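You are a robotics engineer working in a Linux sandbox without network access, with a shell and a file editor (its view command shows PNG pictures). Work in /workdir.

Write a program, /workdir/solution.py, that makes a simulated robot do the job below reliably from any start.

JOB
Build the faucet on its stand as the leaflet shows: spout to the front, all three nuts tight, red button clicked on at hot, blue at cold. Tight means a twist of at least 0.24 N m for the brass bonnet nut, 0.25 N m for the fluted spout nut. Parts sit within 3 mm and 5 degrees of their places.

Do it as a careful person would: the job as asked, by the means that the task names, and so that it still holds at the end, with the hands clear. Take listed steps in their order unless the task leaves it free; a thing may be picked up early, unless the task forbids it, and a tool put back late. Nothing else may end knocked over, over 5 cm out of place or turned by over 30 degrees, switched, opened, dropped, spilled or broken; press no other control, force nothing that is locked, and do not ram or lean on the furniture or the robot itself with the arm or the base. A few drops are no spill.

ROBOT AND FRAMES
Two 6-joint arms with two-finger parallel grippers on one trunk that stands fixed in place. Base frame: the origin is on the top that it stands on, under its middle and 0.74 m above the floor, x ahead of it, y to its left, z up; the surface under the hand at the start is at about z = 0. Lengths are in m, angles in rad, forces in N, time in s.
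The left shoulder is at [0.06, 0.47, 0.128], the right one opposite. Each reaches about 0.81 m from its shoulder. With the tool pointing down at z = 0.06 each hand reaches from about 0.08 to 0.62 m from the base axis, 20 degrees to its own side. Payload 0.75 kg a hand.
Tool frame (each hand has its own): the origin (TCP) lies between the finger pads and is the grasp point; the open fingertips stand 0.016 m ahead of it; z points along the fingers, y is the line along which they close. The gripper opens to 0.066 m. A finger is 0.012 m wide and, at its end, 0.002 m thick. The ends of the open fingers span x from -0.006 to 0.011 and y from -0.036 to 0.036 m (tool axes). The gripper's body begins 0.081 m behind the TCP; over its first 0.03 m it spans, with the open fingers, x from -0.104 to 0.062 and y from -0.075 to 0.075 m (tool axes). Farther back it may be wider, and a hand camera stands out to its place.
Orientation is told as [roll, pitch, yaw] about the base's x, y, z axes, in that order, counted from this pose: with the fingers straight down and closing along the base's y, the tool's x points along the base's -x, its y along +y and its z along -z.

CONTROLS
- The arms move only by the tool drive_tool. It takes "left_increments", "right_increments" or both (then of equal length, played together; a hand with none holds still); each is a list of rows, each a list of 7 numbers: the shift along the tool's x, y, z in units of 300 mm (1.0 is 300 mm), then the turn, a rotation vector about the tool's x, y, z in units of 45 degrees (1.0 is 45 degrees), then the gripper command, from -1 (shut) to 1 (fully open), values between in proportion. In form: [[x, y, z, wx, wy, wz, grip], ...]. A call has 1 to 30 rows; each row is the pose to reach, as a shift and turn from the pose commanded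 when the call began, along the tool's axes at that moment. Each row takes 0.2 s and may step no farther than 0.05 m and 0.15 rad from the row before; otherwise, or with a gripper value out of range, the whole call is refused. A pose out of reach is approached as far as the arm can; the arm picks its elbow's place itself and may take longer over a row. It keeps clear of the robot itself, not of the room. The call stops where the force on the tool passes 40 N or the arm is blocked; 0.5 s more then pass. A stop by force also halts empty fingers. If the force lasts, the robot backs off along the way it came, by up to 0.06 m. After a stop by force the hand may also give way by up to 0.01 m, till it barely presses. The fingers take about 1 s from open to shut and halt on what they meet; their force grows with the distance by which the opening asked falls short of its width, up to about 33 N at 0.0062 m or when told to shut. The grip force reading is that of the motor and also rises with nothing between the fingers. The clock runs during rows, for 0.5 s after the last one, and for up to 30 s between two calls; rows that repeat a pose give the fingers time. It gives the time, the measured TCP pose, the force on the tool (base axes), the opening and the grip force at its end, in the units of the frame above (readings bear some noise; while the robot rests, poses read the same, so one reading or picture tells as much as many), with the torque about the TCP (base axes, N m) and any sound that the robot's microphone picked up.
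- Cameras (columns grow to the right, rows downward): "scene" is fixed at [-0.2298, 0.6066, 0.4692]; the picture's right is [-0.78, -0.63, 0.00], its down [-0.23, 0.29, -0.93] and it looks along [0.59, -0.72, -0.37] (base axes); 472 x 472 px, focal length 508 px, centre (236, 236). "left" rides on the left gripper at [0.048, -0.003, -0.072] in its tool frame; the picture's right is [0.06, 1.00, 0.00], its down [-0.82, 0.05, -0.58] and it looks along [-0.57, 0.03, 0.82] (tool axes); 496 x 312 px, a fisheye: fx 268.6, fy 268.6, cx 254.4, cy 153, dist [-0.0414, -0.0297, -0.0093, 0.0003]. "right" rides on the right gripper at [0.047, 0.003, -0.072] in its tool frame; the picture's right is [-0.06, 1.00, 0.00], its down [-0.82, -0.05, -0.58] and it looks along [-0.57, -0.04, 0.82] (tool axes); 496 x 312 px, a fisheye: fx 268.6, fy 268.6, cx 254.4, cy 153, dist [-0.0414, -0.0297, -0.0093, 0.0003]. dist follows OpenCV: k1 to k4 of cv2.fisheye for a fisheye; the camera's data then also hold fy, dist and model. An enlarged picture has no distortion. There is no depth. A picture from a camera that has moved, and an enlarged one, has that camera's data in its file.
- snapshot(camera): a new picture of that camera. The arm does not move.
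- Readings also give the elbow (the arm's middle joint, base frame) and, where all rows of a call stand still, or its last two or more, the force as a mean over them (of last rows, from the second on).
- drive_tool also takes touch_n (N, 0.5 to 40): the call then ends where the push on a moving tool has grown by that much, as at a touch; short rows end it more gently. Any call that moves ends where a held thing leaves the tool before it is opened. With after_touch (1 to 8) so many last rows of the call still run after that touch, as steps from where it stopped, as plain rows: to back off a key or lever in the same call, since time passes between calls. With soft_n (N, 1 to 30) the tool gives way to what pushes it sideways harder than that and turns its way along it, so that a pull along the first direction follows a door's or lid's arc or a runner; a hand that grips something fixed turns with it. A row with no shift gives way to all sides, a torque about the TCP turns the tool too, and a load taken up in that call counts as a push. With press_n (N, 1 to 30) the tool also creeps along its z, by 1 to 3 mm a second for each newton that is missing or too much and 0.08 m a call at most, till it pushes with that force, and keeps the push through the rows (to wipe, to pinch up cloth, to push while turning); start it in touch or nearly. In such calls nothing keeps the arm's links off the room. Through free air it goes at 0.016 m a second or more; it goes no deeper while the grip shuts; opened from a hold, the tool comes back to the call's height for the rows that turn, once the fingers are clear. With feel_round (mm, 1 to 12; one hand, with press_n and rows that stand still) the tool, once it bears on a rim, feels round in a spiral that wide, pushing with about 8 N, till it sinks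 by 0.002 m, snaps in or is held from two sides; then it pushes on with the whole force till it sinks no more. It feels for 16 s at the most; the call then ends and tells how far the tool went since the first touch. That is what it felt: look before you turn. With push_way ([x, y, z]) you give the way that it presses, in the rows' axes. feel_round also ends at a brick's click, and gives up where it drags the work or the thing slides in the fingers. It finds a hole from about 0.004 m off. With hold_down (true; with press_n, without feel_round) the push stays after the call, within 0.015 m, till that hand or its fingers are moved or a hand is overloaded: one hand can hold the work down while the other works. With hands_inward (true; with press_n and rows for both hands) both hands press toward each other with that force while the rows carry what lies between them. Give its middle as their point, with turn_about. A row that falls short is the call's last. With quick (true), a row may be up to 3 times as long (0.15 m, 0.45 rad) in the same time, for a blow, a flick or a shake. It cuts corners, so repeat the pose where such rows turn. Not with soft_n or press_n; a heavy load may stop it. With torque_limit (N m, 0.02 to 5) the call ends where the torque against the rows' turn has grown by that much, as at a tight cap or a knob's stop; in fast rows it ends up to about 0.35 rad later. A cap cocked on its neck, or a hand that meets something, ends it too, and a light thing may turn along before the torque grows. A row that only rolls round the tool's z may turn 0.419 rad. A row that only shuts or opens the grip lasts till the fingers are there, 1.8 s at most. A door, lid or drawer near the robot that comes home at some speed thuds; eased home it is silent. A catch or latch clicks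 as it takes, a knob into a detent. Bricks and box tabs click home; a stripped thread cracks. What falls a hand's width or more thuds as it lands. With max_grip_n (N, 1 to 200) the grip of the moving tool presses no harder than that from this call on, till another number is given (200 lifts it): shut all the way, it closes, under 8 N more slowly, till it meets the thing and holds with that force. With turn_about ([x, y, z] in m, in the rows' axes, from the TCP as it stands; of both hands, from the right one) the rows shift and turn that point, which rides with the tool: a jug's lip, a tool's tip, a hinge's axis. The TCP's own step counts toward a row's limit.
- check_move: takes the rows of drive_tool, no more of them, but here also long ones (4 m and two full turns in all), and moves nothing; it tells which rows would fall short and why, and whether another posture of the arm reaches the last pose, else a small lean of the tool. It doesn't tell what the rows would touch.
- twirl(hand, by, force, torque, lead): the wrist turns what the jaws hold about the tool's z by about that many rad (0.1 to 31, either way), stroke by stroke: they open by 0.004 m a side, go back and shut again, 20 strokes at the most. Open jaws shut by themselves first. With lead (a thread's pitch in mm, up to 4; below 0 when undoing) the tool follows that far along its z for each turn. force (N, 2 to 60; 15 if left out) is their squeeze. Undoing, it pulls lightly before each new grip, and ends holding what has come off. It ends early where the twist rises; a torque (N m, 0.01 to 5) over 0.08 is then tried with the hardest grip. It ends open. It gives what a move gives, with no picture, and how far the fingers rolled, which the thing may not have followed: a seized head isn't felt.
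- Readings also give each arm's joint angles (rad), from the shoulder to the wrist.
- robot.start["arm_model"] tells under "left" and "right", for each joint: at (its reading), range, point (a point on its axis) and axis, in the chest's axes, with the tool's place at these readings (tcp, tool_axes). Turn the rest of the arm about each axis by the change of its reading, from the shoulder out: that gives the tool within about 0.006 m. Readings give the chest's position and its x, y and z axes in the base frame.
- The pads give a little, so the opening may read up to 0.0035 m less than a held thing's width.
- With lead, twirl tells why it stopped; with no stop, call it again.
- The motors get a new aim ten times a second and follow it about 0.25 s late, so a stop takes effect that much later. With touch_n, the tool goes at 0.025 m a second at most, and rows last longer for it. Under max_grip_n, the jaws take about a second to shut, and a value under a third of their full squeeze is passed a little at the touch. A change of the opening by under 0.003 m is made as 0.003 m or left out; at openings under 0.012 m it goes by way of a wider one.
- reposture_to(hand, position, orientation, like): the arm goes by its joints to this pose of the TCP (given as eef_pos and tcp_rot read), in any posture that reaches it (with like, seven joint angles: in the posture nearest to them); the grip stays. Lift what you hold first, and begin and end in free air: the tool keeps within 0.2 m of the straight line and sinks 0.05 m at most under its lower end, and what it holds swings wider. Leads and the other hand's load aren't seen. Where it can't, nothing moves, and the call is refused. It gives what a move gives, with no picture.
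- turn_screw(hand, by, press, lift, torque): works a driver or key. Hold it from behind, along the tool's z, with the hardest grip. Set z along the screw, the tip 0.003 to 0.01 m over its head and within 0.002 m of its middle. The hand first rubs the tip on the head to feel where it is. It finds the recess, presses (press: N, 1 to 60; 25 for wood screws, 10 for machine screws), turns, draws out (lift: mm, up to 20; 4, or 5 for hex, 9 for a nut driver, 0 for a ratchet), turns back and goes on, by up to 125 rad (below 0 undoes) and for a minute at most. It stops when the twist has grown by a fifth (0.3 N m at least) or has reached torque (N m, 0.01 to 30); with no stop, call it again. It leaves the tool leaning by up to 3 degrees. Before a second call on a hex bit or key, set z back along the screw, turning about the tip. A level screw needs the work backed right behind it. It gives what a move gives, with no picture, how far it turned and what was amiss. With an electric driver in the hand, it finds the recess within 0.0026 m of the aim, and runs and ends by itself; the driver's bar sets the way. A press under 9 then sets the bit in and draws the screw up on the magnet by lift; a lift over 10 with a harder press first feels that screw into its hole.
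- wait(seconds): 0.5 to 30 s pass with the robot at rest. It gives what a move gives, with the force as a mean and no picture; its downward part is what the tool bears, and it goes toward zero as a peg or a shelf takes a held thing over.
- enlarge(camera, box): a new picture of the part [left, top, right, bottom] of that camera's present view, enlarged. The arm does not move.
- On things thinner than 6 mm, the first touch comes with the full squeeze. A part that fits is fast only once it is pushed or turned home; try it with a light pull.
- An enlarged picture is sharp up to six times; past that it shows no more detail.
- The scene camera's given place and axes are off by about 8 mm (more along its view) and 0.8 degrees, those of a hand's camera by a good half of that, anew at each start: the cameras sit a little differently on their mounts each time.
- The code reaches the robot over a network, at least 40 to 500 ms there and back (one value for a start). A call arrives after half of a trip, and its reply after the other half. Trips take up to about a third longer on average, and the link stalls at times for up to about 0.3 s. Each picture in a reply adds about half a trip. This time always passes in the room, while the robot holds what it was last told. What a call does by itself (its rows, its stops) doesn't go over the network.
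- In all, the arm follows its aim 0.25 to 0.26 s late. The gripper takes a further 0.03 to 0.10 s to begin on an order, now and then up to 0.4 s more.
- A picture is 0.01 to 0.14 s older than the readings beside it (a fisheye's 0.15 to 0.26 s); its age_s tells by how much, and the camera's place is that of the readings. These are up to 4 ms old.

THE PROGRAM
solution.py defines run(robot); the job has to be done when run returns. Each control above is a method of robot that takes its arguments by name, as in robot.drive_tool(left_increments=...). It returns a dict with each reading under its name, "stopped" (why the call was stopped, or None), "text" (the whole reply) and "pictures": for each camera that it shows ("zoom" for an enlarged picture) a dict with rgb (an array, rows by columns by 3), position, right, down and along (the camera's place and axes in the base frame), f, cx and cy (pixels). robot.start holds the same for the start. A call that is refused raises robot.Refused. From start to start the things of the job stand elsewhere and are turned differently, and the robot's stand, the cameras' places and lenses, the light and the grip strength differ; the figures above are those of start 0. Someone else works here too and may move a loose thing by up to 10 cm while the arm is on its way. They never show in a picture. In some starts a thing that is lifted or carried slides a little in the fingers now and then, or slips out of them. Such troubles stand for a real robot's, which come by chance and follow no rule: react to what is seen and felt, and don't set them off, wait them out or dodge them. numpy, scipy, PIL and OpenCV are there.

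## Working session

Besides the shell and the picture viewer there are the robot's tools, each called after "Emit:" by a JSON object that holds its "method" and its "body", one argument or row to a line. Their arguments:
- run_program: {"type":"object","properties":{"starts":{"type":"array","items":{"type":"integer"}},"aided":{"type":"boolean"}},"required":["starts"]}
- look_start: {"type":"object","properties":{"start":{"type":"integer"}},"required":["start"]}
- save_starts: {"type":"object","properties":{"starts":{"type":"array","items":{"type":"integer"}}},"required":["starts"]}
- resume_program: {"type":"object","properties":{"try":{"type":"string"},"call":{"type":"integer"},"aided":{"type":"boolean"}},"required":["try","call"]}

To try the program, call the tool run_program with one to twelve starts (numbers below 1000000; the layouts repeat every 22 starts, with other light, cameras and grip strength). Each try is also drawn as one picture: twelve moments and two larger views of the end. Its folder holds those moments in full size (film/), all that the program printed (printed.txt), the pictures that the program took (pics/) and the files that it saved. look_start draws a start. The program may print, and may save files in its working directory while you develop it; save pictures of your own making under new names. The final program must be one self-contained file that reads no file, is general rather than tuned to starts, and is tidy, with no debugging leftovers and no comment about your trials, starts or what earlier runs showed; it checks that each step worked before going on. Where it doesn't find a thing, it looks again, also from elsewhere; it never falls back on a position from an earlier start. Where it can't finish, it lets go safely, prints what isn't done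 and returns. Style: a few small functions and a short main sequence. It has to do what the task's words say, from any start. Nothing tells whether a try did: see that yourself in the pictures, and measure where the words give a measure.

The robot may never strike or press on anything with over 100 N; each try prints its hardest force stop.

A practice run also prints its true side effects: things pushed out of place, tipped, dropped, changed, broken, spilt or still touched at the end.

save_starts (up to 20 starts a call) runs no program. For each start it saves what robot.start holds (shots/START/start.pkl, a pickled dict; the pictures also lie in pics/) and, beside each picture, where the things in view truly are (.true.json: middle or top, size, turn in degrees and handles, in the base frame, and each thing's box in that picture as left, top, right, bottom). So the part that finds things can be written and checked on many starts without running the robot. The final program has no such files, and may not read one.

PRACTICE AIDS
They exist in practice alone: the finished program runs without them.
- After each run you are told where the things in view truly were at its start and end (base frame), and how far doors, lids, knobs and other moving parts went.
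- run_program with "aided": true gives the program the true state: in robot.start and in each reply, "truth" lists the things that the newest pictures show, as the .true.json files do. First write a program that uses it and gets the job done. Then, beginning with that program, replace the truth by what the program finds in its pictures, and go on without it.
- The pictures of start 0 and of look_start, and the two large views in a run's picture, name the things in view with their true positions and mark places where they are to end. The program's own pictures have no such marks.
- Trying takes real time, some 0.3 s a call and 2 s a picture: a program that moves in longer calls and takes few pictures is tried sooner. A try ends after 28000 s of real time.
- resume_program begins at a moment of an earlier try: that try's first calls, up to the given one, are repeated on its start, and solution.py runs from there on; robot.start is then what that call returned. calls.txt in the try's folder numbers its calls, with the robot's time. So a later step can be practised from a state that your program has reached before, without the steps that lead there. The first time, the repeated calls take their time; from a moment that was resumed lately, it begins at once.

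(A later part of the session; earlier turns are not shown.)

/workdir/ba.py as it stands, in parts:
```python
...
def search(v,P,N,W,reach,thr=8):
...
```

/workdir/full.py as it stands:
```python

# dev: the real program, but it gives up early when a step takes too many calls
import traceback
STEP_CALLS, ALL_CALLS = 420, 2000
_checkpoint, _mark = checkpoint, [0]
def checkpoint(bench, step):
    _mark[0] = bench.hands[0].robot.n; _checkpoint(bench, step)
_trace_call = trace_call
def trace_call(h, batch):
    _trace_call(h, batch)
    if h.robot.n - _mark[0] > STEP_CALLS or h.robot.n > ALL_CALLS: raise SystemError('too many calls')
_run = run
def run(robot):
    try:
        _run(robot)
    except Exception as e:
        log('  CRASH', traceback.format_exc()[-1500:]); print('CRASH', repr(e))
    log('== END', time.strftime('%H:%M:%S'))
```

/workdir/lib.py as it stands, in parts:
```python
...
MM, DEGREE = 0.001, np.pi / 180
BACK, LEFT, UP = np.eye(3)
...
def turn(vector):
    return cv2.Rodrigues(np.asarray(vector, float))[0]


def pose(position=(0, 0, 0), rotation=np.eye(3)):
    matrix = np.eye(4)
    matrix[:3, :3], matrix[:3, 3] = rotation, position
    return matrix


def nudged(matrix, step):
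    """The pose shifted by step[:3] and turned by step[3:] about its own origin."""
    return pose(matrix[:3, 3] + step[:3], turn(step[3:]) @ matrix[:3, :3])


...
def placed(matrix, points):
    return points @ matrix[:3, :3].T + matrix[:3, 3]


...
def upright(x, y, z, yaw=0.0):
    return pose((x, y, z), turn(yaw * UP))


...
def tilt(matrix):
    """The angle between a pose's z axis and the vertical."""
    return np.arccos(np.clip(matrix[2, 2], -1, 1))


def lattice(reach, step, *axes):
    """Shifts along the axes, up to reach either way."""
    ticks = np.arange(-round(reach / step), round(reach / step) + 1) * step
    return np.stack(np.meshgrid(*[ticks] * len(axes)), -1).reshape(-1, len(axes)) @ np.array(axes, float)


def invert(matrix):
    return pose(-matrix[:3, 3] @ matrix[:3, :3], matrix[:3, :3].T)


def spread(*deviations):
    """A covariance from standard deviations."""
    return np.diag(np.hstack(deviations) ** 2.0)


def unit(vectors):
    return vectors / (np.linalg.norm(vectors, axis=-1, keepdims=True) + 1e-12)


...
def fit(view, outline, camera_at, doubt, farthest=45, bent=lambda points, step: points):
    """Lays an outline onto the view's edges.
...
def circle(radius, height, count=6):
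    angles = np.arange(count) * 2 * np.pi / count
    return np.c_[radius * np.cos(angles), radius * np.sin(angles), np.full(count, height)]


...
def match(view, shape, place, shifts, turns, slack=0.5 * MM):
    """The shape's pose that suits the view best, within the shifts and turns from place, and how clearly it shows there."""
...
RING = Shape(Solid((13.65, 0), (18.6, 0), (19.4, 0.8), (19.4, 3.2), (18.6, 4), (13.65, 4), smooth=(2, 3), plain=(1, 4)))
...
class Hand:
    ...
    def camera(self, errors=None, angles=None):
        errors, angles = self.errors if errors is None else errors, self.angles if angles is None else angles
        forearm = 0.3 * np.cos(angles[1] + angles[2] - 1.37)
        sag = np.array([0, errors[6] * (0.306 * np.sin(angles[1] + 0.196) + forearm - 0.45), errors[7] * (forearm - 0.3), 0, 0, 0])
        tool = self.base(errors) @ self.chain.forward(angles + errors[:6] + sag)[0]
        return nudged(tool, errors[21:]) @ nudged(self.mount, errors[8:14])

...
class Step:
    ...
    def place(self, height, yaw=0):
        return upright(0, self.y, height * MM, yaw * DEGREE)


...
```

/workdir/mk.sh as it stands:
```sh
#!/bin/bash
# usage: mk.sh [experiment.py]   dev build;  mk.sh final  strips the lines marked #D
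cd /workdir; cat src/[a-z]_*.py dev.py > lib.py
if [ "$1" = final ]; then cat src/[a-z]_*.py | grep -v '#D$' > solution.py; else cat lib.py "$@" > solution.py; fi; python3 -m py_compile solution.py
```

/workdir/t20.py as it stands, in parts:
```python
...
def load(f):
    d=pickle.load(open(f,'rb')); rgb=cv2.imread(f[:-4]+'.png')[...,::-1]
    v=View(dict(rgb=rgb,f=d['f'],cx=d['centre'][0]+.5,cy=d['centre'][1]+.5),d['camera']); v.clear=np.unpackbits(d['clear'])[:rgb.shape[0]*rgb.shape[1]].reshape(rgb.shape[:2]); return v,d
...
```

```bash
cd /workdir; cat > t28.py <<'EOF'
# all ring sightings with truth
import sys,glob,re,pickle,time; from lib import *
from t20 import load
out=[]
for d in sorted(glob.glob('runs/06[01]_start*')+glob.glob('runs/05[0-9]_start*')):
    try: L=open(d+'/dev.log').read().split('\n')
    except: continue
    w=None; posts=[]; rows=[]; tool=None
    for l in L:
        m=re.search(r'shut .* w (\S+) f (\S+)',l)
        if m: w=float(m[1])
        m=re.search(r'(pre|held) seal ring (k\d+) \((\S+) (\S+) (\S+) y\S+ t(\S+)\).* c (\S+) TRUE d\[([^\]]*)\] z(\S+) y\S+ t(\d+)',l)
        if not m: continue
        f=glob.glob(d+'/'+m[2]+'*.pkl')
        if not f: continue
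        dd=pickle.load(open(f[0],'rb'))
        if 'guess' not in dd: continue
        p=dd['place']; dt=np.array(m[8].split(),float)
        true=placed(p,2*MM*UP)/MM+dt
        onpost=abs(float(m[3]))<8 and abs(float(m[4]))<8
        if m[1]=='pre' and onpost and int(m[10])<4 and true[2]<110: posts.append(true[:2])
        rows.append(dict(run=d[5:],k=m[2],f=f[0],tag=m[1],w=w,true=true,tilt=int(m[10]),c=float(m[7]),onpost=onpost,oldtilt=float(m[6]),dt=dt))
    for r in rows: r['post']=np.mean(posts,0) if posts else None
    out+=rows
pickle.dump(out,open('rings.pkl','wb'))
import collections
print(collections.Counter((r['tag'],r['onpost'],r['tilt']>5,r['tag']=='held' and abs(r['dt'][2])>3) for r in out))
for r in out:
    if r['tilt']>5 and not r['onpost'] or r['tag']=='held' and abs(r['dt'][2])>3: print(r['run'],r['k'],r['tag'],r['w'],r['true'].round(0),r['tilt'],'old',r['oldtilt'],r['c'],r['dt'])
EOF
./mk.sh full.py; python3 t28.py
```

```text
Counter({('held', False, False, np.False_): 130, ('pre', False, False, False): 92, ('held', True, False, np.False_): 46, ('pre', True, False, False): 45, ('pre', True, True, False): 27, ('held', True, True, np.False_): 12, ('held', False, False, np.True_): 7, ('held', False, True, np.False_): 5, ('held', True, True, np.True_): 4, ('pre', False, True, False): 4, ('held', False, True, np.True_): 3, ('held', True, False, np.True_): 1})
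059_start56 k036 held 39.0 [ 135. -215.   18.] 13 old 0.2 -0.02 [ 136.5 -214.7 -122.4]
059_start56 k051 pre 39.0 [ 135. -215.   18.] 13 old 0.0 0.2 [-2.5 -1.4  4. ]
059_start56 k052 held 37.2 [ 139. -214.   18.] 13 old 0.1 0.15 [ 0.2 -0.4 -3.4]
059_start56 k053 pre 37.2 [ 138. -214.   18.] 13 old 0.0 0.23 [-2.8  1.   4. ]
059_start56 k068 pre 37.2 [ 138. -214.   18.] 13 old 0.0 0.19 [-2.4 -0.9  4. ]
059_start56 k069 held 37.2 [ 141. -213.   27.] 13 old 10.8 0.31 [-0.2 -2.   3.9]
059_start56 k070 held 37.2 [ 139. -213.   62.] 13 old 10.8 0.3 [-0.7 -0.4  2.3]
059_start56 k089 held 38.8 [ -3.  -1. 136.] 1 old 0.5 0.24 [ 0.6  1.1 -3.4]
059_start57 k057 held 38.9 [ 151. -315.   22.] 0 old 0.2 -0.01 [  0.1  -0.7 -43.9]
060_start60 k062 held 38.9 [ 151. -315.   22.] 0 old 0.1 -0.04 [  1.    1.1 -46.5]
060_start63 k041 held 38.9 [ 151. -315.   64.] 7 old 0.7 0.28 [-0.5 -0.3 -2.6]
060_start64 k033 held 39.0 [ 152. -245.   22.] 0 old 0.5 -0.03 [  0.4   1.1 -42.1]
060_start64 k071 held 39.0 [ 152. -243.   28.] 6 old 0.1 0.28 [-0.8  1.  -1.9]
060_start64 k072 held 39.0 [ 151. -243.   63.] 9 old 0.1 0.23 [-0.2  1.2 -2.6]
060_start65 k078 pre 38.9 [ 153. -243.   26.] 15 old 0.0 0.2 [-1.4  4.6  4. ]
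060_start68 k038 held 36.9 [  2.   3. 118.] 40 old 46.6 0.33 [ -2.7  -0.5 -71. ]
061_start72 k063 held 38.9 [ 152. -316.   26.] 10 old 0.9 0.24 [ 0.6  0.1 -2.4]
061_start72 k064 held 38.9 [ 151. -316.   22.] 0 old 0.7 -0.03 [  2.    1.9 -42.6]
061_start75 k049 held 37.4 [ -1.  -2. 124.] 30 old 48.8 0.27 [-2.2 -3.   3.1]
061_start75 k060 held 37.8 [-132.  111.   21.] 8 old 0.6 0.17 [0.3 4.4 5.2]
061_start76 k057 held 38.2 [ -1.  -2. 128.] 30 old 33.9 0.24 [-3.6 -2.4  3.5]
061_start81 k036 held 38.9 [ 151. -246.   22.] 0 old 0.4 0.03 [-4.3 -0.8 -9.2]
061_start81 k057 held 39.2 [ 151. -247.   22.] 0 old 0.3 0.09 [-0.6  0.7 -9.4]
061_start81 k074 held 38.9 [ 152. -246.   22.] 0 old 43.0 0.29 [-11.5  -9.7  -8. ]
```

```bash
cd /workdir; cat > t29.py <<'EOF'
import sys,glob,re,pickle,time; from lib import *
from t20 import load
R=pickle.load(open('rings.pkl','rb'))
def refit(view, place, across, oval, far=15, dev=1.5):
    def bent(points, step):
        return points + step[6] * points * 0 + step[6] * (np.outer(points @ np.cross(UP, across), np.cross(UP, across)) - np.outer(points @ across, across))
    step, _, share = fit(view, RING.outline, lambda more: invert(nudged(place, more[:6])) @ view.camera, spread([dev*MM]*3, .08, .08, 1e-4, oval), farthest=far, bent=bent)
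    return nudged(place, step[:6]), share, step[6]
if __name__=='__main__':
  rows=[]
  for r in R:
    if r['tag']!='held' or not r['onpost'] or r['tilt']>5 or r['post'] is None or r['true'][2]<128: continue
    v,dd=load(r['f']); g=dd['guess']
    way=unit((g[:3,3]-v.eye)[:2]); M=np.array([way,[-way[1],way[0]]])
    p,c=match(v,RING,g,lattice(3*MM,.5*MM,BACK,LEFT),np.zeros((1,3)))
    across=unit((v.camera[:3,0]@p[:3,:3])*[1,1,0])
    t0=time.time()
    res=[refit(v,p,across,o,far,dev) for o,far,dev in ((1e-5,8,2),(0.03,8,2),(0.03,15,1.5))]
    err=lambda x: M@(r['true'][:2]-r['post']-placed(x,2*MM*UP)[:2]/MM)
    rows.append(np.r_[err(p),np.hstack([err(x[0]) for x in res])])
    print(r['run'][4:],r['k'],r['w'],err(p).round(1),*['%s dz%.1f sh%.2f ov%.3f'%(err(x[0]).round(1),r['true'][2]-placed(x[0],2*MM*UP)[2]/MM,x[1],x[2]) for x in res[::2]],'%.2f'%(time.time()-t0))
  rows=np.array(rows); print(rows.mean(0),rows.std(0))
EOF
python3 t29.py
```

```text
start56 k071 37.2 [-1.9 -0.3] [-2.1 -0.3] dz1.9 sh0.62 ov0.000 [-1.4 -0.3] dz0.6 sh0.84 ov0.018 0.06
start56 k081 37.6 [-0.5 -0.8] [-0.5 -0.8] dz-0.4 sh0.76 ov-0.000 [-0.5 -0.8] dz-0.4 sh0.76 ov-0.000 0.06
start56 k089 38.8 [-0.1 -1. ] [-0.9 -0.7] dz-2.1 sh0.81 ov-0.000 [-1.  -0.7] dz-2.1 sh0.81 ov-0.000 0.06
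start57 k035 38.9 [-0.6 -0.8] [-0.4 -0.8] dz-0.7 sh0.86 ov-0.000 [-0.5 -0.8] dz-0.6 sh0.86 ov-0.001 0.06
start57 k075 38.9 [-0.3 -0.2] [-0.7 -0.4] dz-0.1 sh0.77 ov0.000 [-0.7 -0.4] dz-0.2 sh0.77 ov0.002 0.06
start58 k034 39.0 [-0.3  0.1] [0.2 0. ] dz-0.7 sh0.82 ov-0.000 [0.2 0. ] dz-0.7 sh0.82 ov-0.000 0.06
start58 k042 38.9 [-0.4  0.1] [-0.7  0.2] dz0.6 sh0.76 ov0.000 [-0.6  0.1] dz0.4 sh0.78 ov0.004 0.06
start59 k064 39.0 [ 0.6 -0.5] [ 0.4 -0.5] dz-1.3 sh0.80 ov-0.000 [ 0.3 -0.5] dz-1.1 sh0.80 ov-0.003 0.06
start59 k072 39.0 [ 0.3 -0. ] [-0.3 -0.2] dz-0.7 sh0.76 ov-0.000 [-0.3 -0.2] dz-0.7 sh0.76 ov-0.000 0.06
start60 k055 38.8 [-1.2  0.1] [-0.6 -0.2] dz-0.1 sh0.71 ov-0.000 [-0.7 -0.2] dz0.0 sh0.75 ov-0.003 0.06
start60 k080 38.9 [-1.  -0.5] [-0.7 -0.6] dz-0.3 sh0.70 ov-0.000 [-0.8 -0.6] dz-0.2 sh0.72 ov-0.002 0.06
start61 k034 38.9 [0.1 0.5] [1.  0.2] dz-0.5 sh0.92 ov-0.000 [0.9 0.2] dz-0.3 sh0.92 ov-0.003 0.06
start61 k042 38.9 [ 1.3 -0.1] [ 1.5 -0. ] dz-0.6 sh0.84 ov-0.000 [ 1.5 -0. ] dz-0.5 sh0.84 ov-0.001 0.06
start62 k049 39.0 [0.4 0.1] [0.7 0.1] dz-0.3 sh0.92 ov-0.000 [0.6 0.1] dz-0.1 sh0.92 ov-0.003 0.06
start62 k057 39.0 [0.3 0.4] [0.3 0.4] dz-0.2 sh0.85 ov0.000 [0.4 0.4] dz-0.3 sh0.85 ov0.002 0.06
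start63 k034 38.9 [-0.3 -0.5] [-0.2 -0.5] dz-1.0 sh0.90 ov-0.000 [-0.3 -0.5] dz-0.8 sh0.88 ov-0.004 0.06
start64 k081 39.0 [ 0.3 -0.2] [ 0.7 -0.2] dz-0.4 sh0.83 ov0.000 [ 0.7 -0.2] dz-0.4 sh0.83 ov0.000 0.06
start65 k081 39.0 [-0.1 -0.8] [ 0.4 -1. ] dz-0.7 sh0.82 ov0.000 [ 0.4 -1. ] dz-0.8 sh0.82 ov0.001 0.06
start65 k089 38.9 [ 0.3 -1. ] [ 0.3 -1. ] dz-0.2 sh0.82 ov0.000 [ 0.4 -1. ] dz-0.4 sh0.83 ov0.003 0.06
start66 k034 38.9 [ 0.8 -0.3] [ 0.5 -0.4] dz-0.7 sh0.90 ov-0.000 [ 0.5 -0.4] dz-0.6 sh0.89 ov-0.002 0.06
start66 k042 38.9 [-0.3  0.3] [0.1 0.3] dz-0.2 sh0.81 ov0.000 [0.1 0.3] dz-0.2 sh0.81 ov0.000 0.06
start67 k048 38.9 [1.7 0.4] [1.4 0.4] dz-0.6 sh0.86 ov-0.000 [1.2 0.4] dz-0.5 sh0.86 ov-0.004 0.06
start67 k077 38.9 [0.9 0.2] [1.1 0.2] dz-1.1 sh0.84 ov-0.000 [1.  0.2] dz-1.0 sh0.85 ov-0.003 0.06
start68 k034 39.0 [-0.5 -0.5] [-0.3 -0.4] dz-0.8 sh0.61 ov-0.000 [-0.5 -0.4] dz-0.5 sh0.63 ov-0.005 0.06
start68 k060 39.0 [-1.2 -0.2] [-1.4 -0.2] dz-0.2 sh0.68 ov-0.000 [-1.4 -0.2] dz-0.1 sh0.68 ov-0.001 0.06
start70 k049 38.9 [-0.8 -0.6] [-0.5 -0.6] dz0.0 sh0.83 ov-0.000 [-0.7 -0.6] dz0.3 sh0.83 ov-0.005 0.06
start70 k057 38.9 [ 0.1 -0.5] [-0.1 -0.5] dz-0.1 sh0.74 ov-0.000 [-0.3 -0.5] dz0.1 sh0.77 ov-0.003 0.06
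start71 k034 38.9 [0.2 0.1] [0.1 0.1] dz-0.3 sh0.75 ov-0.000 [0.  0.1] dz-0.1 sh0.79 ov-0.003 0.07
start71 k042 38.9 [ 0.5 -0.1] [ 0.6 -0.1] dz-0.8 sh0.79 ov-0.000 [ 0.5 -0.1] dz-0.7 sh0.80 ov-0.003 0.06
start72 k034 38.9 [ 0.2 -0.2] [ 0.2 -0.2] dz-0.0 sh0.89 ov0.000 [ 0.2 -0.2] dz-0.1 sh0.89 ov0.001 0.06
start72 k084 38.9 [0.1 0. ] [-0.   0.1] dz-0.8 sh0.86 ov0.000 [0.  0.1] dz-0.9 sh0.87 ov0.002 0.06
start73 k077 38.9 [ 0.3 -0.8] [ 0.5 -0.8] dz-0.1 sh0.84 ov-0.000 [ 0.4 -0.8] dz-0.0 sh0.83 ov-0.003 0.06
start73 k138 38.9 [ 0.6 -0.1] [ 0.1 -0.3] dz-0.1 sh0.80 ov0.000 [ 0.2 -0.3] dz-0.1 sh0.81 ov0.000 0.06
start74 k034 38.9 [-0.2  1.2] [0.1 1.3] dz-0.8 sh0.79 ov-0.000 [0.  1.3] dz-0.7 sh0.79 ov-0.002 0.06
start74 k042 38.9 [0.8 0.9] [0.6 0.9] dz-0.5 sh0.78 ov0.000 [0.6 0.9] dz-0.5 sh0.78 ov0.000 0.06
start75 k034 38.9 [-1.9  0. ] [-1.5 -0.1] dz0.3 sh0.80 ov0.000 [-1.4 -0.1] dz0.3 sh0.80 ov0.001 0.06
start75 k042 39.1 [-1.3  0. ] [-0.7  0.1] dz-0.7 sh0.79 ov-0.000 [-0.7  0.1] dz-0.6 sh0.80 ov-0.001 0.06
start75 k079 37.4 [0.2 1.2] [-2.1  0.4] dz2.9 sh0.58 ov0.000 [-1.2  0.4] dz1.0 sh0.75 ov0.020 0.06
start78 k035 39.0 [0.3 0.2] [-0.   0.2] dz-0.5 sh0.86 ov-0.000 [-0.1  0.2] dz-0.4 sh0.85 ov-0.001 0.06
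start78 k043 39.0 [ 0.5 -0.1] [ 0.1 -0.2] dz-0.3 sh0.87 ov0.000 [ 0.1 -0.2] dz-0.4 sh0.87 ov0.000 0.06
start79 k035 38.9 [-0.1 -1.1] [ 0.  -1.1] dz-0.8 sh0.87 ov-0.000 [-0.  -1.1] dz-0.7 sh0.87 ov-0.002 0.06
start79 k043 38.9 [-0.1 -0.4] [ 0.1 -0.4] dz-0.0 sh0.77 ov-0.000 [-0.  -0.4] dz0.1 sh0.76 ov-0.002 0.06
start80 k034 39.0 [-0.2 -0.2] [-0.4 -0.2] dz-0.1 sh0.82 ov-0.000 [-0.4 -0.2] dz-0.1 sh0.81 ov-0.001 0.06
start80 k042 38.9 [-1.6  0.1] [-1.2  0.2] dz0.3 sh0.79 ov0.000 [-1.2  0.2] dz0.2 sh0.80 ov0.001 0.06
start81 k078 38.9 [ 1.1 -0.2] [ 0.7 -0.2] dz-0.4 sh0.92 ov0.000 [ 0.7 -0.2] dz-0.4 sh0.92 ov0.000 0.06
start81 k086 38.9 [0.5 0.1] [-0.1 -0.1] dz-0.5 sh0.79 ov0.000 [-0.  -0.1] dz-0.7 sh0.79 ov0.003 0.06
[-0.06 -0.12 -0.08 -0.17 -0.08 -0.17 -0.08 -0.17] [0.77 0.51 0.78 0.47 0.69 0.47 0.69 0.47]
```

```bash
cd /workdir; cat > t30.py <<'EOF'
import sys,glob,re,pickle,time; from lib import *
from t20 import load
R=pickle.load(open('rings.pkl','rb'))
def fit_ring(view, place):
    across = unit(view.camera[:3, 0] @ place[:3, :3] * [1, 1, 0])
    oval = np.diag([1, 1, 0]) - 2 * np.outer(across, across)
    step, _, share = fit(view, RING.outline, lambda more: invert(nudged(place, more[:6])) @ view.camera,
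                         spread([1.5 * MM] * 3, 0.08, 0.08, 1e-4, 0.02), 15, lambda points, more: points + more[6] * points @ oval)
    return nudged(place, step[:6]), share
SH = np.vstack([lattice(7 * MM, MM, BACK, LEFT) + h * MM * UP for h in range(-9, 7, 3)])
TL = np.vstack([circle(0, 0, 1), circle(0.22, 0, 8), circle(0.45, 0, 12), circle(0.66, 0, 16)])
def sight_ring(view, place, first):
    best = fit_ring(view, first); n=0
    for vector in TL:
        if best[1] > 0.62: break
        n+=1
        start, _ = match(view, RING, pose(place[:3, 3], turn(vector)), SH, np.zeros((1, 3)), slack=0.7*MM)
        best = max(best, fit_ring(view, start), key=lambda f: f[1])
    return best, n
out=[]
for i,r in enumerate(R):
    ordinary = r['tilt']<5 and abs(r['dt'][2])<3
    if ordinary and i%4 or (not ordinary and r['tilt']<5 and r['onpost'] and i%2): continue
    v,dd=load(r['f']); g=dd['guess'].copy(); t0=time.time()
    if r['onpost'] and r['tag']=='pre': g=upright(0,0,114.5*MM)
    p,c=match(v,RING,g,lattice((3 if r['tag']=='held' else 6)*MM,.5*MM,BACK,LEFT),np.zeros((1,3)))
    (q,sh),n=sight_ring(v,g,p)
    e=r['true']-placed(q,2*MM*UP)/MM; t=np.degrees(tilt(q))
    out.append((r,e,t,sh,n))
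    bad = abs(e[2])>2.2 or abs(t-r['tilt'])>3 or sh<0.6
    if bad or not ordinary: print(r['run'][1:3]+r['run'][9:],r['k'],r['tag'],'P' if r['onpost'] else '-','z%.0f t%d'%(r['true'][2],r['tilt']),'| sh %.2f t%.0f'%(sh,t),e.round(0),n,'%.1fs'%(time.time()-t0),'BAD'*int(bad),flush=True)
print(np.percentile([o[3] for o in out if o[0]['tilt']<5 and abs(o[0]['dt'][2])<3],[0,5,25,50,100]))
EOF
python3 t30.py
```

```text
5956 k036 held P z18 t13 | sh 0.26 t33 [ 140. -218. -110.] 37 1.5s BAD
5956 k051 pre - z18 t13 | sh 0.90 t13 [-1.  0. -1.] 0 0.1s 
5956 k052 held - z18 t13 | sh 0.83 t13 [-0.  0. -1.] 6 0.3s 
5956 k053 pre - z18 t13 | sh 0.94 t12 [-1.  1. -2.] 6 0.3s 
5956 k068 pre - z18 t13 | sh 0.89 t13 [-1.  0. -0.] 0 0.1s 
5956 k069 held - z27 t13 | sh 0.93 t13 [-0. -1.  1.] 0 0.1s 
5956 k070 held - z62 t13 | sh 0.93 t13 [-1.  0.  1.] 0 0.1s 
5956 k072 pre P z116 t24 | sh 0.91 t23 [ 1.  1. -1.] 8 0.4s 
5956 k073 pre P z116 t24 | sh 0.79 t23 [ 0.  1. -0.] 2 0.2s 
5956 k074 pre P z116 t24 | sh 0.85 t23 [ 0.  1. -1.] 0 0.1s 
5956 k075 held P z124 t24 | sh 0.90 t23 [0. 1. 0.] 0 0.1s 
5956 k076 held P z163 t23 | sh 0.89 t23 [ 0.  0. -0.] 0 0.1s 
5956 k090 pre P z105 t3 | sh 0.56 t3 [ 0.  1. -1.] 37 1.5s BAD
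5957 k057 held - z22 t0 | sh 0.32 t19 [  1.   1. -18.] 37 1.5s BAD
6058 k035 pre P z58 t0 | sh 0.30 t18 [ -0.   0. -55.] 37 1.5s BAD
6059 k065 pre P z58 t0 | sh 0.30 t21 [ -1.   0. -55.] 37 1.5s BAD
6060 k062 held - z22 t0 | sh 0.31 t19 [  5.   6. -23.] 37 1.4s BAD
6061 k035 pre P z58 t0 | sh 0.32 t6 [ -4.  -6. -52.] 37 1.5s BAD
6062 k050 pre P z58 t0 | sh 0.25 t28 [  0.   1. -58.] 37 1.4s BAD
6063 k035 pre P z58 t0 | sh 0.33 t21 [ -1.   0. -55.] 37 1.4s BAD
6063 k041 held - z64 t7 | sh 0.77 t7 [-1. -1. -0.] 0 0.1s 
6063 k042 held P z136 t7 | sh 0.91 t6 [-0.  1. -0.] 0 0.0s 
6064 k033 held - z22 t0 | sh 0.35 t19 [  4.   1. -17.] 37 1.4s BAD
6064 k071 held - z28 t6 | sh 0.81 t4 [-1.  1. -1.] 0 0.0s 
6064 k072 held - z63 t9 | sh 0.83 t8 [-1.  1. -0.] 0 0.1s 
6064 k073 held P z136 t9 | sh 0.81 t8 [-1.  1. -0.] 0 0.0s 
6064 k074 pre P z115 t19 | sh 0.67 t19 [-1.  1.  1.] 5 0.3s 
6064 k082 pre P z105 t3 | sh 0.49 t14 [ 2.  3. -9.] 37 1.5s BAD
6065 k063 held - z66 t5 | sh 0.80 t5 [-0.  3.  0.] 0 0.0s 
6065 k078 pre - z26 t15 | sh 0.87 t15 [ 0.  3. -1.] 5 0.3s 
6065 k082 pre P z58 t0 | sh 0.31 t23 [ -2.   3. -56.] 37 1.5s BAD
6066 k035 pre P z58 t0 | sh 0.23 t37 [  5.  -5. -65.] 37 1.4s BAD
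6067 k049 pre P z58 t0 | sh 0.30 t21 [ -2.   4. -55.] 37 1.5s BAD
6067 k054 held - z26 t0 | sh 0.45 t5 [ 3.  7. -2.] 37 1.4s BAD
6067 k078 pre P z105 t3 | sh 0.50 t18 [  0.   8. -11.] 37 1.4s BAD
6068 k035 pre P z116 t27 | sh 0.77 t26 [-1.  1. -1.] 10 0.5s 
6068 k036 pre P z116 t27 | sh 0.79 t27 [-1.  1. -1.] 10 0.4s 
6068 k037 held P z131 t28 | sh 0.32 t28 [-11. -11.  10.] 37 1.3s BAD
6068 k038 held P z118 t40 | sh 0.38 t38 [  6. -12. -76.] 37 1.3s BAD
6068 k061 pre P z105 t3 | sh 0.49 t11 [ 1.  3. -7.] 37 1.5s BAD
6170 k058 pre P z105 t3 | sh 0.64 t2 [-0. -0. -0.] 1 0.1s 
6171 k043 pre P z105 t3 | sh 0.56 t11 [-1.  2. -6.] 37 1.5s BAD
6172 k063 held - z26 t10 | sh 0.71 t9 [-1.  1.  0.] 0 0.1s 
6172 k064 held - z22 t0 | sh 0.34 t18 [  4.   3. -17.] 37 1.4s BAD
6172 k085 pre P z105 t3 | sh 0.63 t3 [-1.  1. -0.] 5 0.3s 
6173 k078 pre P z58 t0 | sh 0.34 t14 [ -1.   1. -53.] 37 1.5s BAD
6173 k113 held - z22 t0 | sh 0.75 t1 [-1.  1.  1.] 1 0.1s 
6173 k139 pre P z105 t3 | sh 0.53 t8 [-1.  0. -3.] 37 1.5s BAD
6174 k043 pre P z105 t3 | sh 0.57 t3 [-1.  0. -1.] 37 1.5s BAD
6175 k043 pre P z116 t24 | sh 0.84 t23 [-2.  1. -1.] 8 0.4s 
6175 k044 pre P z116 t24 | sh 0.79 t23 [-1.  1. -1.] 8 0.4s 
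6175 k045 pre P z116 t24 | sh 0.73 t22 [-1.  1. -1.] 0 0.1s 
6175 k046 held P z124 t27 | sh 0.86 t27 [-1.  1. -0.] 0 0.1s 
6175 k047 pre P z116 t30 | sh 0.81 t30 [-0.  1. -1.] 2 0.2s 
6175 k048 pre P z116 t30 | sh 0.77 t29 [-0.  1. -1.] 23 1.0s 
6175 k049 held P z124 t30 | sh 0.89 t30 [-1. -0. -1.] 21 0.9s 
6175 k050 pre P z116 t31 | sh 0.76 t30 [-0.  0. -1.] 2 0.2s 
6175 k051 held P z123 t31 | sh 0.83 t31 [-0.  1. -0.] 0 0.1s 
6175 k052 pre P z116 t38 | sh 0.75 t38 [-0.  1. -0.] 17 0.8s 
6175 k053 pre P z116 t38 | sh 0.80 t37 [-0.  0. -1.] 32 1.2s 
6175 k054 held P z124 t37 | sh 0.86 t36 [ 0.  0. -1.] 32 1.1s 
6175 k055 pre P z116 t37 | sh 0.80 t36 [-0.  1. -1.] 17 0.7s 
6175 k056 held P z126 t35 | sh 0.78 t35 [-0.  1. -1.] 0 0.1s 
6175 k057 pre P z116 t33 | sh 0.76 t33 [-1.  0. -1.] 31 1.2s 
6175 k058 held P z133 t32 | sh 0.83 t32 [-1.  1. -0.] 0 0.1s 
6175 k059 held P z172 t32 | sh 0.83 t33 [-1. -0.  0.] 0 0.1s 
6175 k060 held - z21 t8 | sh 0.93 t8 [ 1.  1. -1.] 0 0.1s 
6175 k061 pre P z58 t1 | sh 0.39 t9 [ -0.   2. -55.] 37 1.6s BAD
6175 k080 pre P z116 t35 | sh 0.66 t35 [-1.  1.  0.] 27 1.2s 
6176 k050 pre P z116 t40 | sh 0.81 t39 [-1. -0. -0.] 10 0.5s 
6176 k051 pre P z116 t40 | sh 0.82 t39 [-1. -0. -0.] 10 0.5s 
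6176 k052 pre P z116 t40 | sh 0.62 t28 [-0.  0. -1.] 21 1.0s BAD
6176 k053 held P z123 t39 | sh 0.82 t39 [-1.  1. -0.] 22 1.0s 
6176 k054 pre P z116 t40 | sh 0.82 t40 [-1.  0. -0.] 10 0.5s 
6176 k055 pre P z116 t32 | sh 0.78 t32 [-0.  0. -1.] 10 0.5s 
6176 k056 pre P z116 t32 | sh 0.81 t31 [-0.  1. -1.] 10 0.5s 
6176 k057 held P z128 t30 | sh 0.92 t31 [-1.  1.  1.] 0 0.1s 
6176 k058 pre P z116 t32 | sh 0.73 t32 [-2.  0.  0.] 26 1.2s 
6176 k059 pre P z116 t40 | sh 0.57 t40 [-1.  0.  1.] 37 1.7s BAD
6176 k060 pre P z116 t38 | sh 0.57 t38 [-1.  1.  1.] 37 1.7s BAD
6176 k061 pre P z116 t41 | sh 0.57 t41 [-0.  1.  1.] 37 1.7s BAD
6178 k036 pre P z58 t0 | sh 0.35 t15 [  1.   1. -54.] 37 1.7s BAD
6179 k036 pre P z58 t0 | sh 0.34 t10 [ -1.   1. -55.] 37 1.7s BAD
6180 k032 held - z26 t5 | sh 0.80 t4 [-1.  1. -1.] 0 0.1s 
6180 k033 held - z69 t5 | sh 0.78 t5 [-0.  1. -0.] 0 0.1s 
6180 k035 pre P z58 t0 | sh 0.36 t45 [  0.   2. -57.] 37 1.7s BAD
6181 k036 held - z22 t0 | sh 0.54 t2 [-1.  1. -1.] 37 1.5s BAD
6181 k057 held - z22 t0 | sh 0.49 t3 [-1. -0. -1.] 37 1.6s BAD
6181 k074 held - z22 t0 | sh 0.63 t0 [-1.  1.  0.] 1 0.1s 
6181 k079 pre P z58 t0 | sh 0.34 t16 [ -0.  -0. -54.] 37 1.7s BAD
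[0.45 0.67 0.73 0.77 0.95]
```

```bash
cd /workdir; ./tr 061_start75 829 839; echo; ./tr 061_start75 884 891; echo; ./tr 061_start76 753 762; echo; ./tr 061_start76 846 854; grep -n "hangs\|#7[0-9][0-9] \|^7[0-3][0-9]" runs/061_start76/calls.txt | head -40 | cut -c1-100
```

```text
#829 r rows 5 (-0.5 0.2 147.3 h61 l19) F [0 1 5] w 52.1/52.0 lag [-5 1 -7 4 -1 -7] bias [-3 4 -9 1 4 -1] dq [-1 9 8 0 -18 -0]
#830 r rows 3 (-0.8 0.8 146.3 h61 l19) F [2 2 5] w 52.1/52.0 lag [-2 1 -7 0 1 1] bias [-2 5 -8 1 3 -1] dq [-0 1 1 5 -3 -9]
#831 r rows 8 (-0.4 0.7 126.1 h61 l18) F [1 1 6] w 52.1/52.0 lag [-3 -4 3 -2 -11 0] bias [-2 6 -8 -0 4 1] dq [1 20 37 -5 -49 12]
#832 r rows 1 (-0.7 0.8 125.8 h61 l18) F [1 1 5] w 37.8/37.4 lag [-3 -4 2 -4 -10 2] bias [-2 4 -4 -0 -2 -0] dq [-0 0 1 2 -0 -1]
#833 r rows 2 (-0.7 0.8 125.6 h61 l18) F [2 1 6] w 37.8/37.4 lag [-3 -4 1 -4 -10 2] bias [-2 4 -4 -0 -2 -0] dq [-0 0 0 -0 -1 0]
#834 r rows 2 (-0.5 1.0 126.7 h61 l19) F [5 6 -3] w 37.8/37.4 lag [-3 -46 -15 -1 2 -3] bias [-2 4 -4 -0 -2 -0] dq [-0 -2 1 1 -3 -2]
#835 r rows 2 (-0.6 1.4 133.2 h61 l19) F [-2 1 -8] w 37.8/37.4 lag [-4 -46 -19 0 1 -6] bias [-3 3 -3 -0 -2 -1] dq [1 -12 -1 -2 1 3]
#837 r rows 17 (-0.5 0.2 142.8 h61 l19) F [3 2 2] w 37.8/37.4 lag [-3 -42 -34 6 22 -6] bias [-3 2 -1 0 -3 -1] dq [-0 -12 -15 -3 23 -0]
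#838 r rows 3 (-0.2 0.2 143.1 h61 l20) F [-1 0 -6] w 37.8/37.4 lag [-3 -22 -8 -0 -1 1] bias [-3 2 -1 0 -3 -1] dq [-1 -1 1 0 -2 -2]
#839 r rows 1 (-0.3 0.5 143.7 h61 l20) F [-1 0 -6] w 49.8/50.0 lag [-2 -22 -7 -4 -1 1] bias [-3 2 -1 0 -3 -1] dq [-1 -1 -1 3 0 -0]

#884 r rows 3 (0.8 -2.8 123.6 h39 l26) F [-6 -6 0] w 52.1/52.0 lag [-3 -6 -12 1 -3 -0] bias [1 2 -1 -1 -2 1] dq [-1 6 -7 -5 8 -4]
#885 r rows 1 (1.7 -3.6 124.0 h39 l26) F [-6 -6 0] w 38.6/37.4 lag [0 -4 -13 -0 -2 5] bias [1 1 0 2 -4 0] dq [-3 -1 1 1 -1 -5]
#886 r rows 2 (1.8 -3.5 124.1 h39 l26) F [-6 -6 1] w 38.6/37.4 lag [-0 -5 -12 1 -3 5] bias [1 1 0 2 -4 0] dq [0 0 -1 -1 1 0]
#887 r rows 2 (1.3 -3.6 124.7 h39 l26) F [7 5 -6] w 38.2/37.4 lag [2 -48 -13 3 -2 7] bias [1 1 0 2 -4 0] dq [0 -1 -2 -1 4 6]
#888 r rows 2 (1.6 -2.6 131.8 h38 l27) F [0 -0 -8] w 37.8/37.4 lag [2 -46 -17 3 -4 2] bias [2 1 -1 1 -3 2] dq [1 -12 -3 0 -0 7]
#890 r rows 17 (1.6 -2.1 142.1 h38 l27) F [3 2 2] w 37.2/37.4 lag [2 -47 -26 -8 19 16] bias [2 1 -0 1 -4 2] dq [-0 -11 -18 -2 24 3]
#891 r rows 3 (1.6 -1.9 142.4 h38 l27) F [0 0 -5] w 37.2/37.4 lag [2 -24 -5 1 -5 1] bias [2 1 -0 1 -4 2] dq [0 0 -1 -0 1 1]

#753 r rows 3 (-1.6 -4.3 126.7 h58 l21) F [5 8 -2] w 52.0/52.0 lag [3 -38 3 -13 -9 4] bias [3 -1 3 -10 -5 5] dq [-5 -8 7 9 -2 -6]
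#754 r rows 3 (-1.3 -3.7 125.6 h58 l22) F [-4 -7 -0] w 52.0/52.0 lag [8 -2 -12 -17 -4 11] bias [4 1 3 -13 -6 7] dq [1 2 1 -4 -5 2]
#755 r rows 1 (-1.4 -3.5 125.5 h58 l22) F [-4 -8 1] w 38.4/37.4 lag [6 -3 -11 -11 -4 6] bias [5 2 2 -14 -3 7] dq [2 1 -0 -6 -0 5]
#756 r rows 2 (-1.5 -3.4 125.5 h58 l22) F [-5 -8 -0] w 38.4/37.4 lag [7 -3 -11 -16 -4 11] bias [5 2 2 -14 -3 7] dq [-1 0 -0 5 0 -6]
#757 r rows 2 (-2.2 -3.8 128.6 h58 l21) F [-0 1 -7] w 38.4/37.4 lag [3 -40 -9 -12 -5 6] bias [5 2 2 -14 -3 7] dq [2 -2 -9 -4 19 5]
#758 r rows 2 (-2.3 -4.1 132.0 h58 l21) F [0 2 -6] w 38.4/37.4 lag [2 -38 -10 -11 -5 5] bias [4 2 1 -13 -3 7] dq [-0 -5 -6 -0 10 0]
#760 r rows 17 (-2.3 -5.1 141.3 h58 l21) F [-0 -3 -0] w 37.7/37.4 lag [3 -41 -29 -12 20 11] bias [4 3 0 -13 -3 6] dq [0 -13 -16 -5 27 1]
#761 r rows 3 (-0.9 -4.7 142.4 h59 l21) F [-0 -2 -2] w 35.7/37.4 lag [4 -22 1 -6 -7 5] bias [4 3 0 -13 -3 6] dq [0 2 -7 -7 4 1]
#762 r rows 1 (-1.7 -4.2 142.6 h59 l21) F [1 4 1] w 50.6/50.0 lag [-0 1 -2 -5 2 1] bias [4 3 0 -13 -3 6] dq [0 -1 2 5 -2 -1]

#846 r rows 9 (-0.0 -4.9 124.1 h59 l34) F [0 1 4] w 52.0/52.0 lag [3 -1 -1 2 -5 -2] bias [-0 3 -1 1 -3 -1] dq [3 31 51 25 -86 -34]
#847 r rows 1 (-1.2 -4.2 123.7 h59 l34) F [1 2 4] w 38.2/37.4 lag [-1 -2 -2 3 -3 -5] bias [-1 3 -2 1 -2 -0] dq [3 0 1 -1 -2 3]
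#848 r rows 2 (-1.2 -4.3 123.4 h59 l34) F [1 0 4] w 38.2/37.4 lag [-1 -2 -3 3 -2 -4] bias [-1 3 -2 1 -2 -0] dq [-0 0 1 1 -1 -1]
#849 r rows 2 (-0.4 -4.6 128.8 h59 l34) F [2 1 -5] w 38.2/37.4 lag [-4 -33 -13 8 1 -7] bias [-1 3 -2 1 -2 -0] dq [0 -9 -8 -15 12 15]
#850 r rows 2 (-0.8 -5.1 134.1 h59 l34) F [-0 1 -6] w 38.0/37.4 lag [-5 -30 -19 8 8 -8] bias [-1 3 -1 1 -2 -1] dq [0 -11 -4 -6 10 9]
#852 r rows 18 (0.3 -5.2 140.0 h59 l34) F [-1 -2 1] w 37.7/37.4 lag [1 -48 -38 -18 41 28] bias [-1 3 -2 1 -2 -1] dq [-3 -10 -6 -0 8 -5]
#853 r rows 3 (0.4 -4.2 141.4 h59 l35) F [-3 -0 -7] w 37.5/37.4 lag [-1 -20 -3 -4 -6 0] bias [-1 3 -2 1 -2 -1] dq [-0 0 -5 5 4 -1]
#854 r rows 1 (-0.2 -4.7 141.1 h59 l34) F [-2 -2 -1] w 49.7/50.0 lag [-1 1 -1 3 -2 -4] bias [-1 3 -2 1 -2 -1] dq [1 -1 1 -3 2 4]
700:700 1185.0 s drive_tool
701:701 1186.2 s drive_tool
702:702 1187.4 s drive_tool
703:703 1188.7 s drive_tool
704:704 1189.9 s drive_tool
705:705 1191.0 s drive_tool
706:706 1192.0 s drive_tool
707:707 1193.0 s drive_tool
708:708 1194.1 s drive_tool
709:709 1194.2 s enlarge
710:710 1199.0 s drive_tool
711:711 1201.1 s drive_tool
712:712 1201.2 s enlarge
713:713 1206.7 s drive_tool
714:714 1206.8 s enlarge
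715:715 1207.1 s enlarge
716:716 1209.2 s drive_tool
717:717 1210.2 s drive_tool
718:718 1211.2 s drive_tool
719:719 1212.3 s drive_tool
720:720 1213.3 s drive_tool
721:721 1214.3 s drive_tool
722:722 1215.4 s drive_tool
723:723 1216.6 s drive_tool
724:724 1217.7 s drive_tool
725:725 1218.7 s drive_tool
726:726 1220.5 s drive_tool
727:727 1224.0 s drive_tool
728:728 1224.1 s enlarge
729:729 1225.6 s drive_tool
730:730 1226.7 s drive_tool
731:731 1228.1 s drive_tool
732:732 1229.4 s drive_tool
733:733 1229.5 s enlarge
734:734 1232.3 s drive_tool
735:735 1233.4 s drive_tool
736:736 1235.8 s drive_tool
737:737 1238.6 s drive_tool
738:738 1238.8 s enlarge
739:739 1239.9 s drive_tool
```

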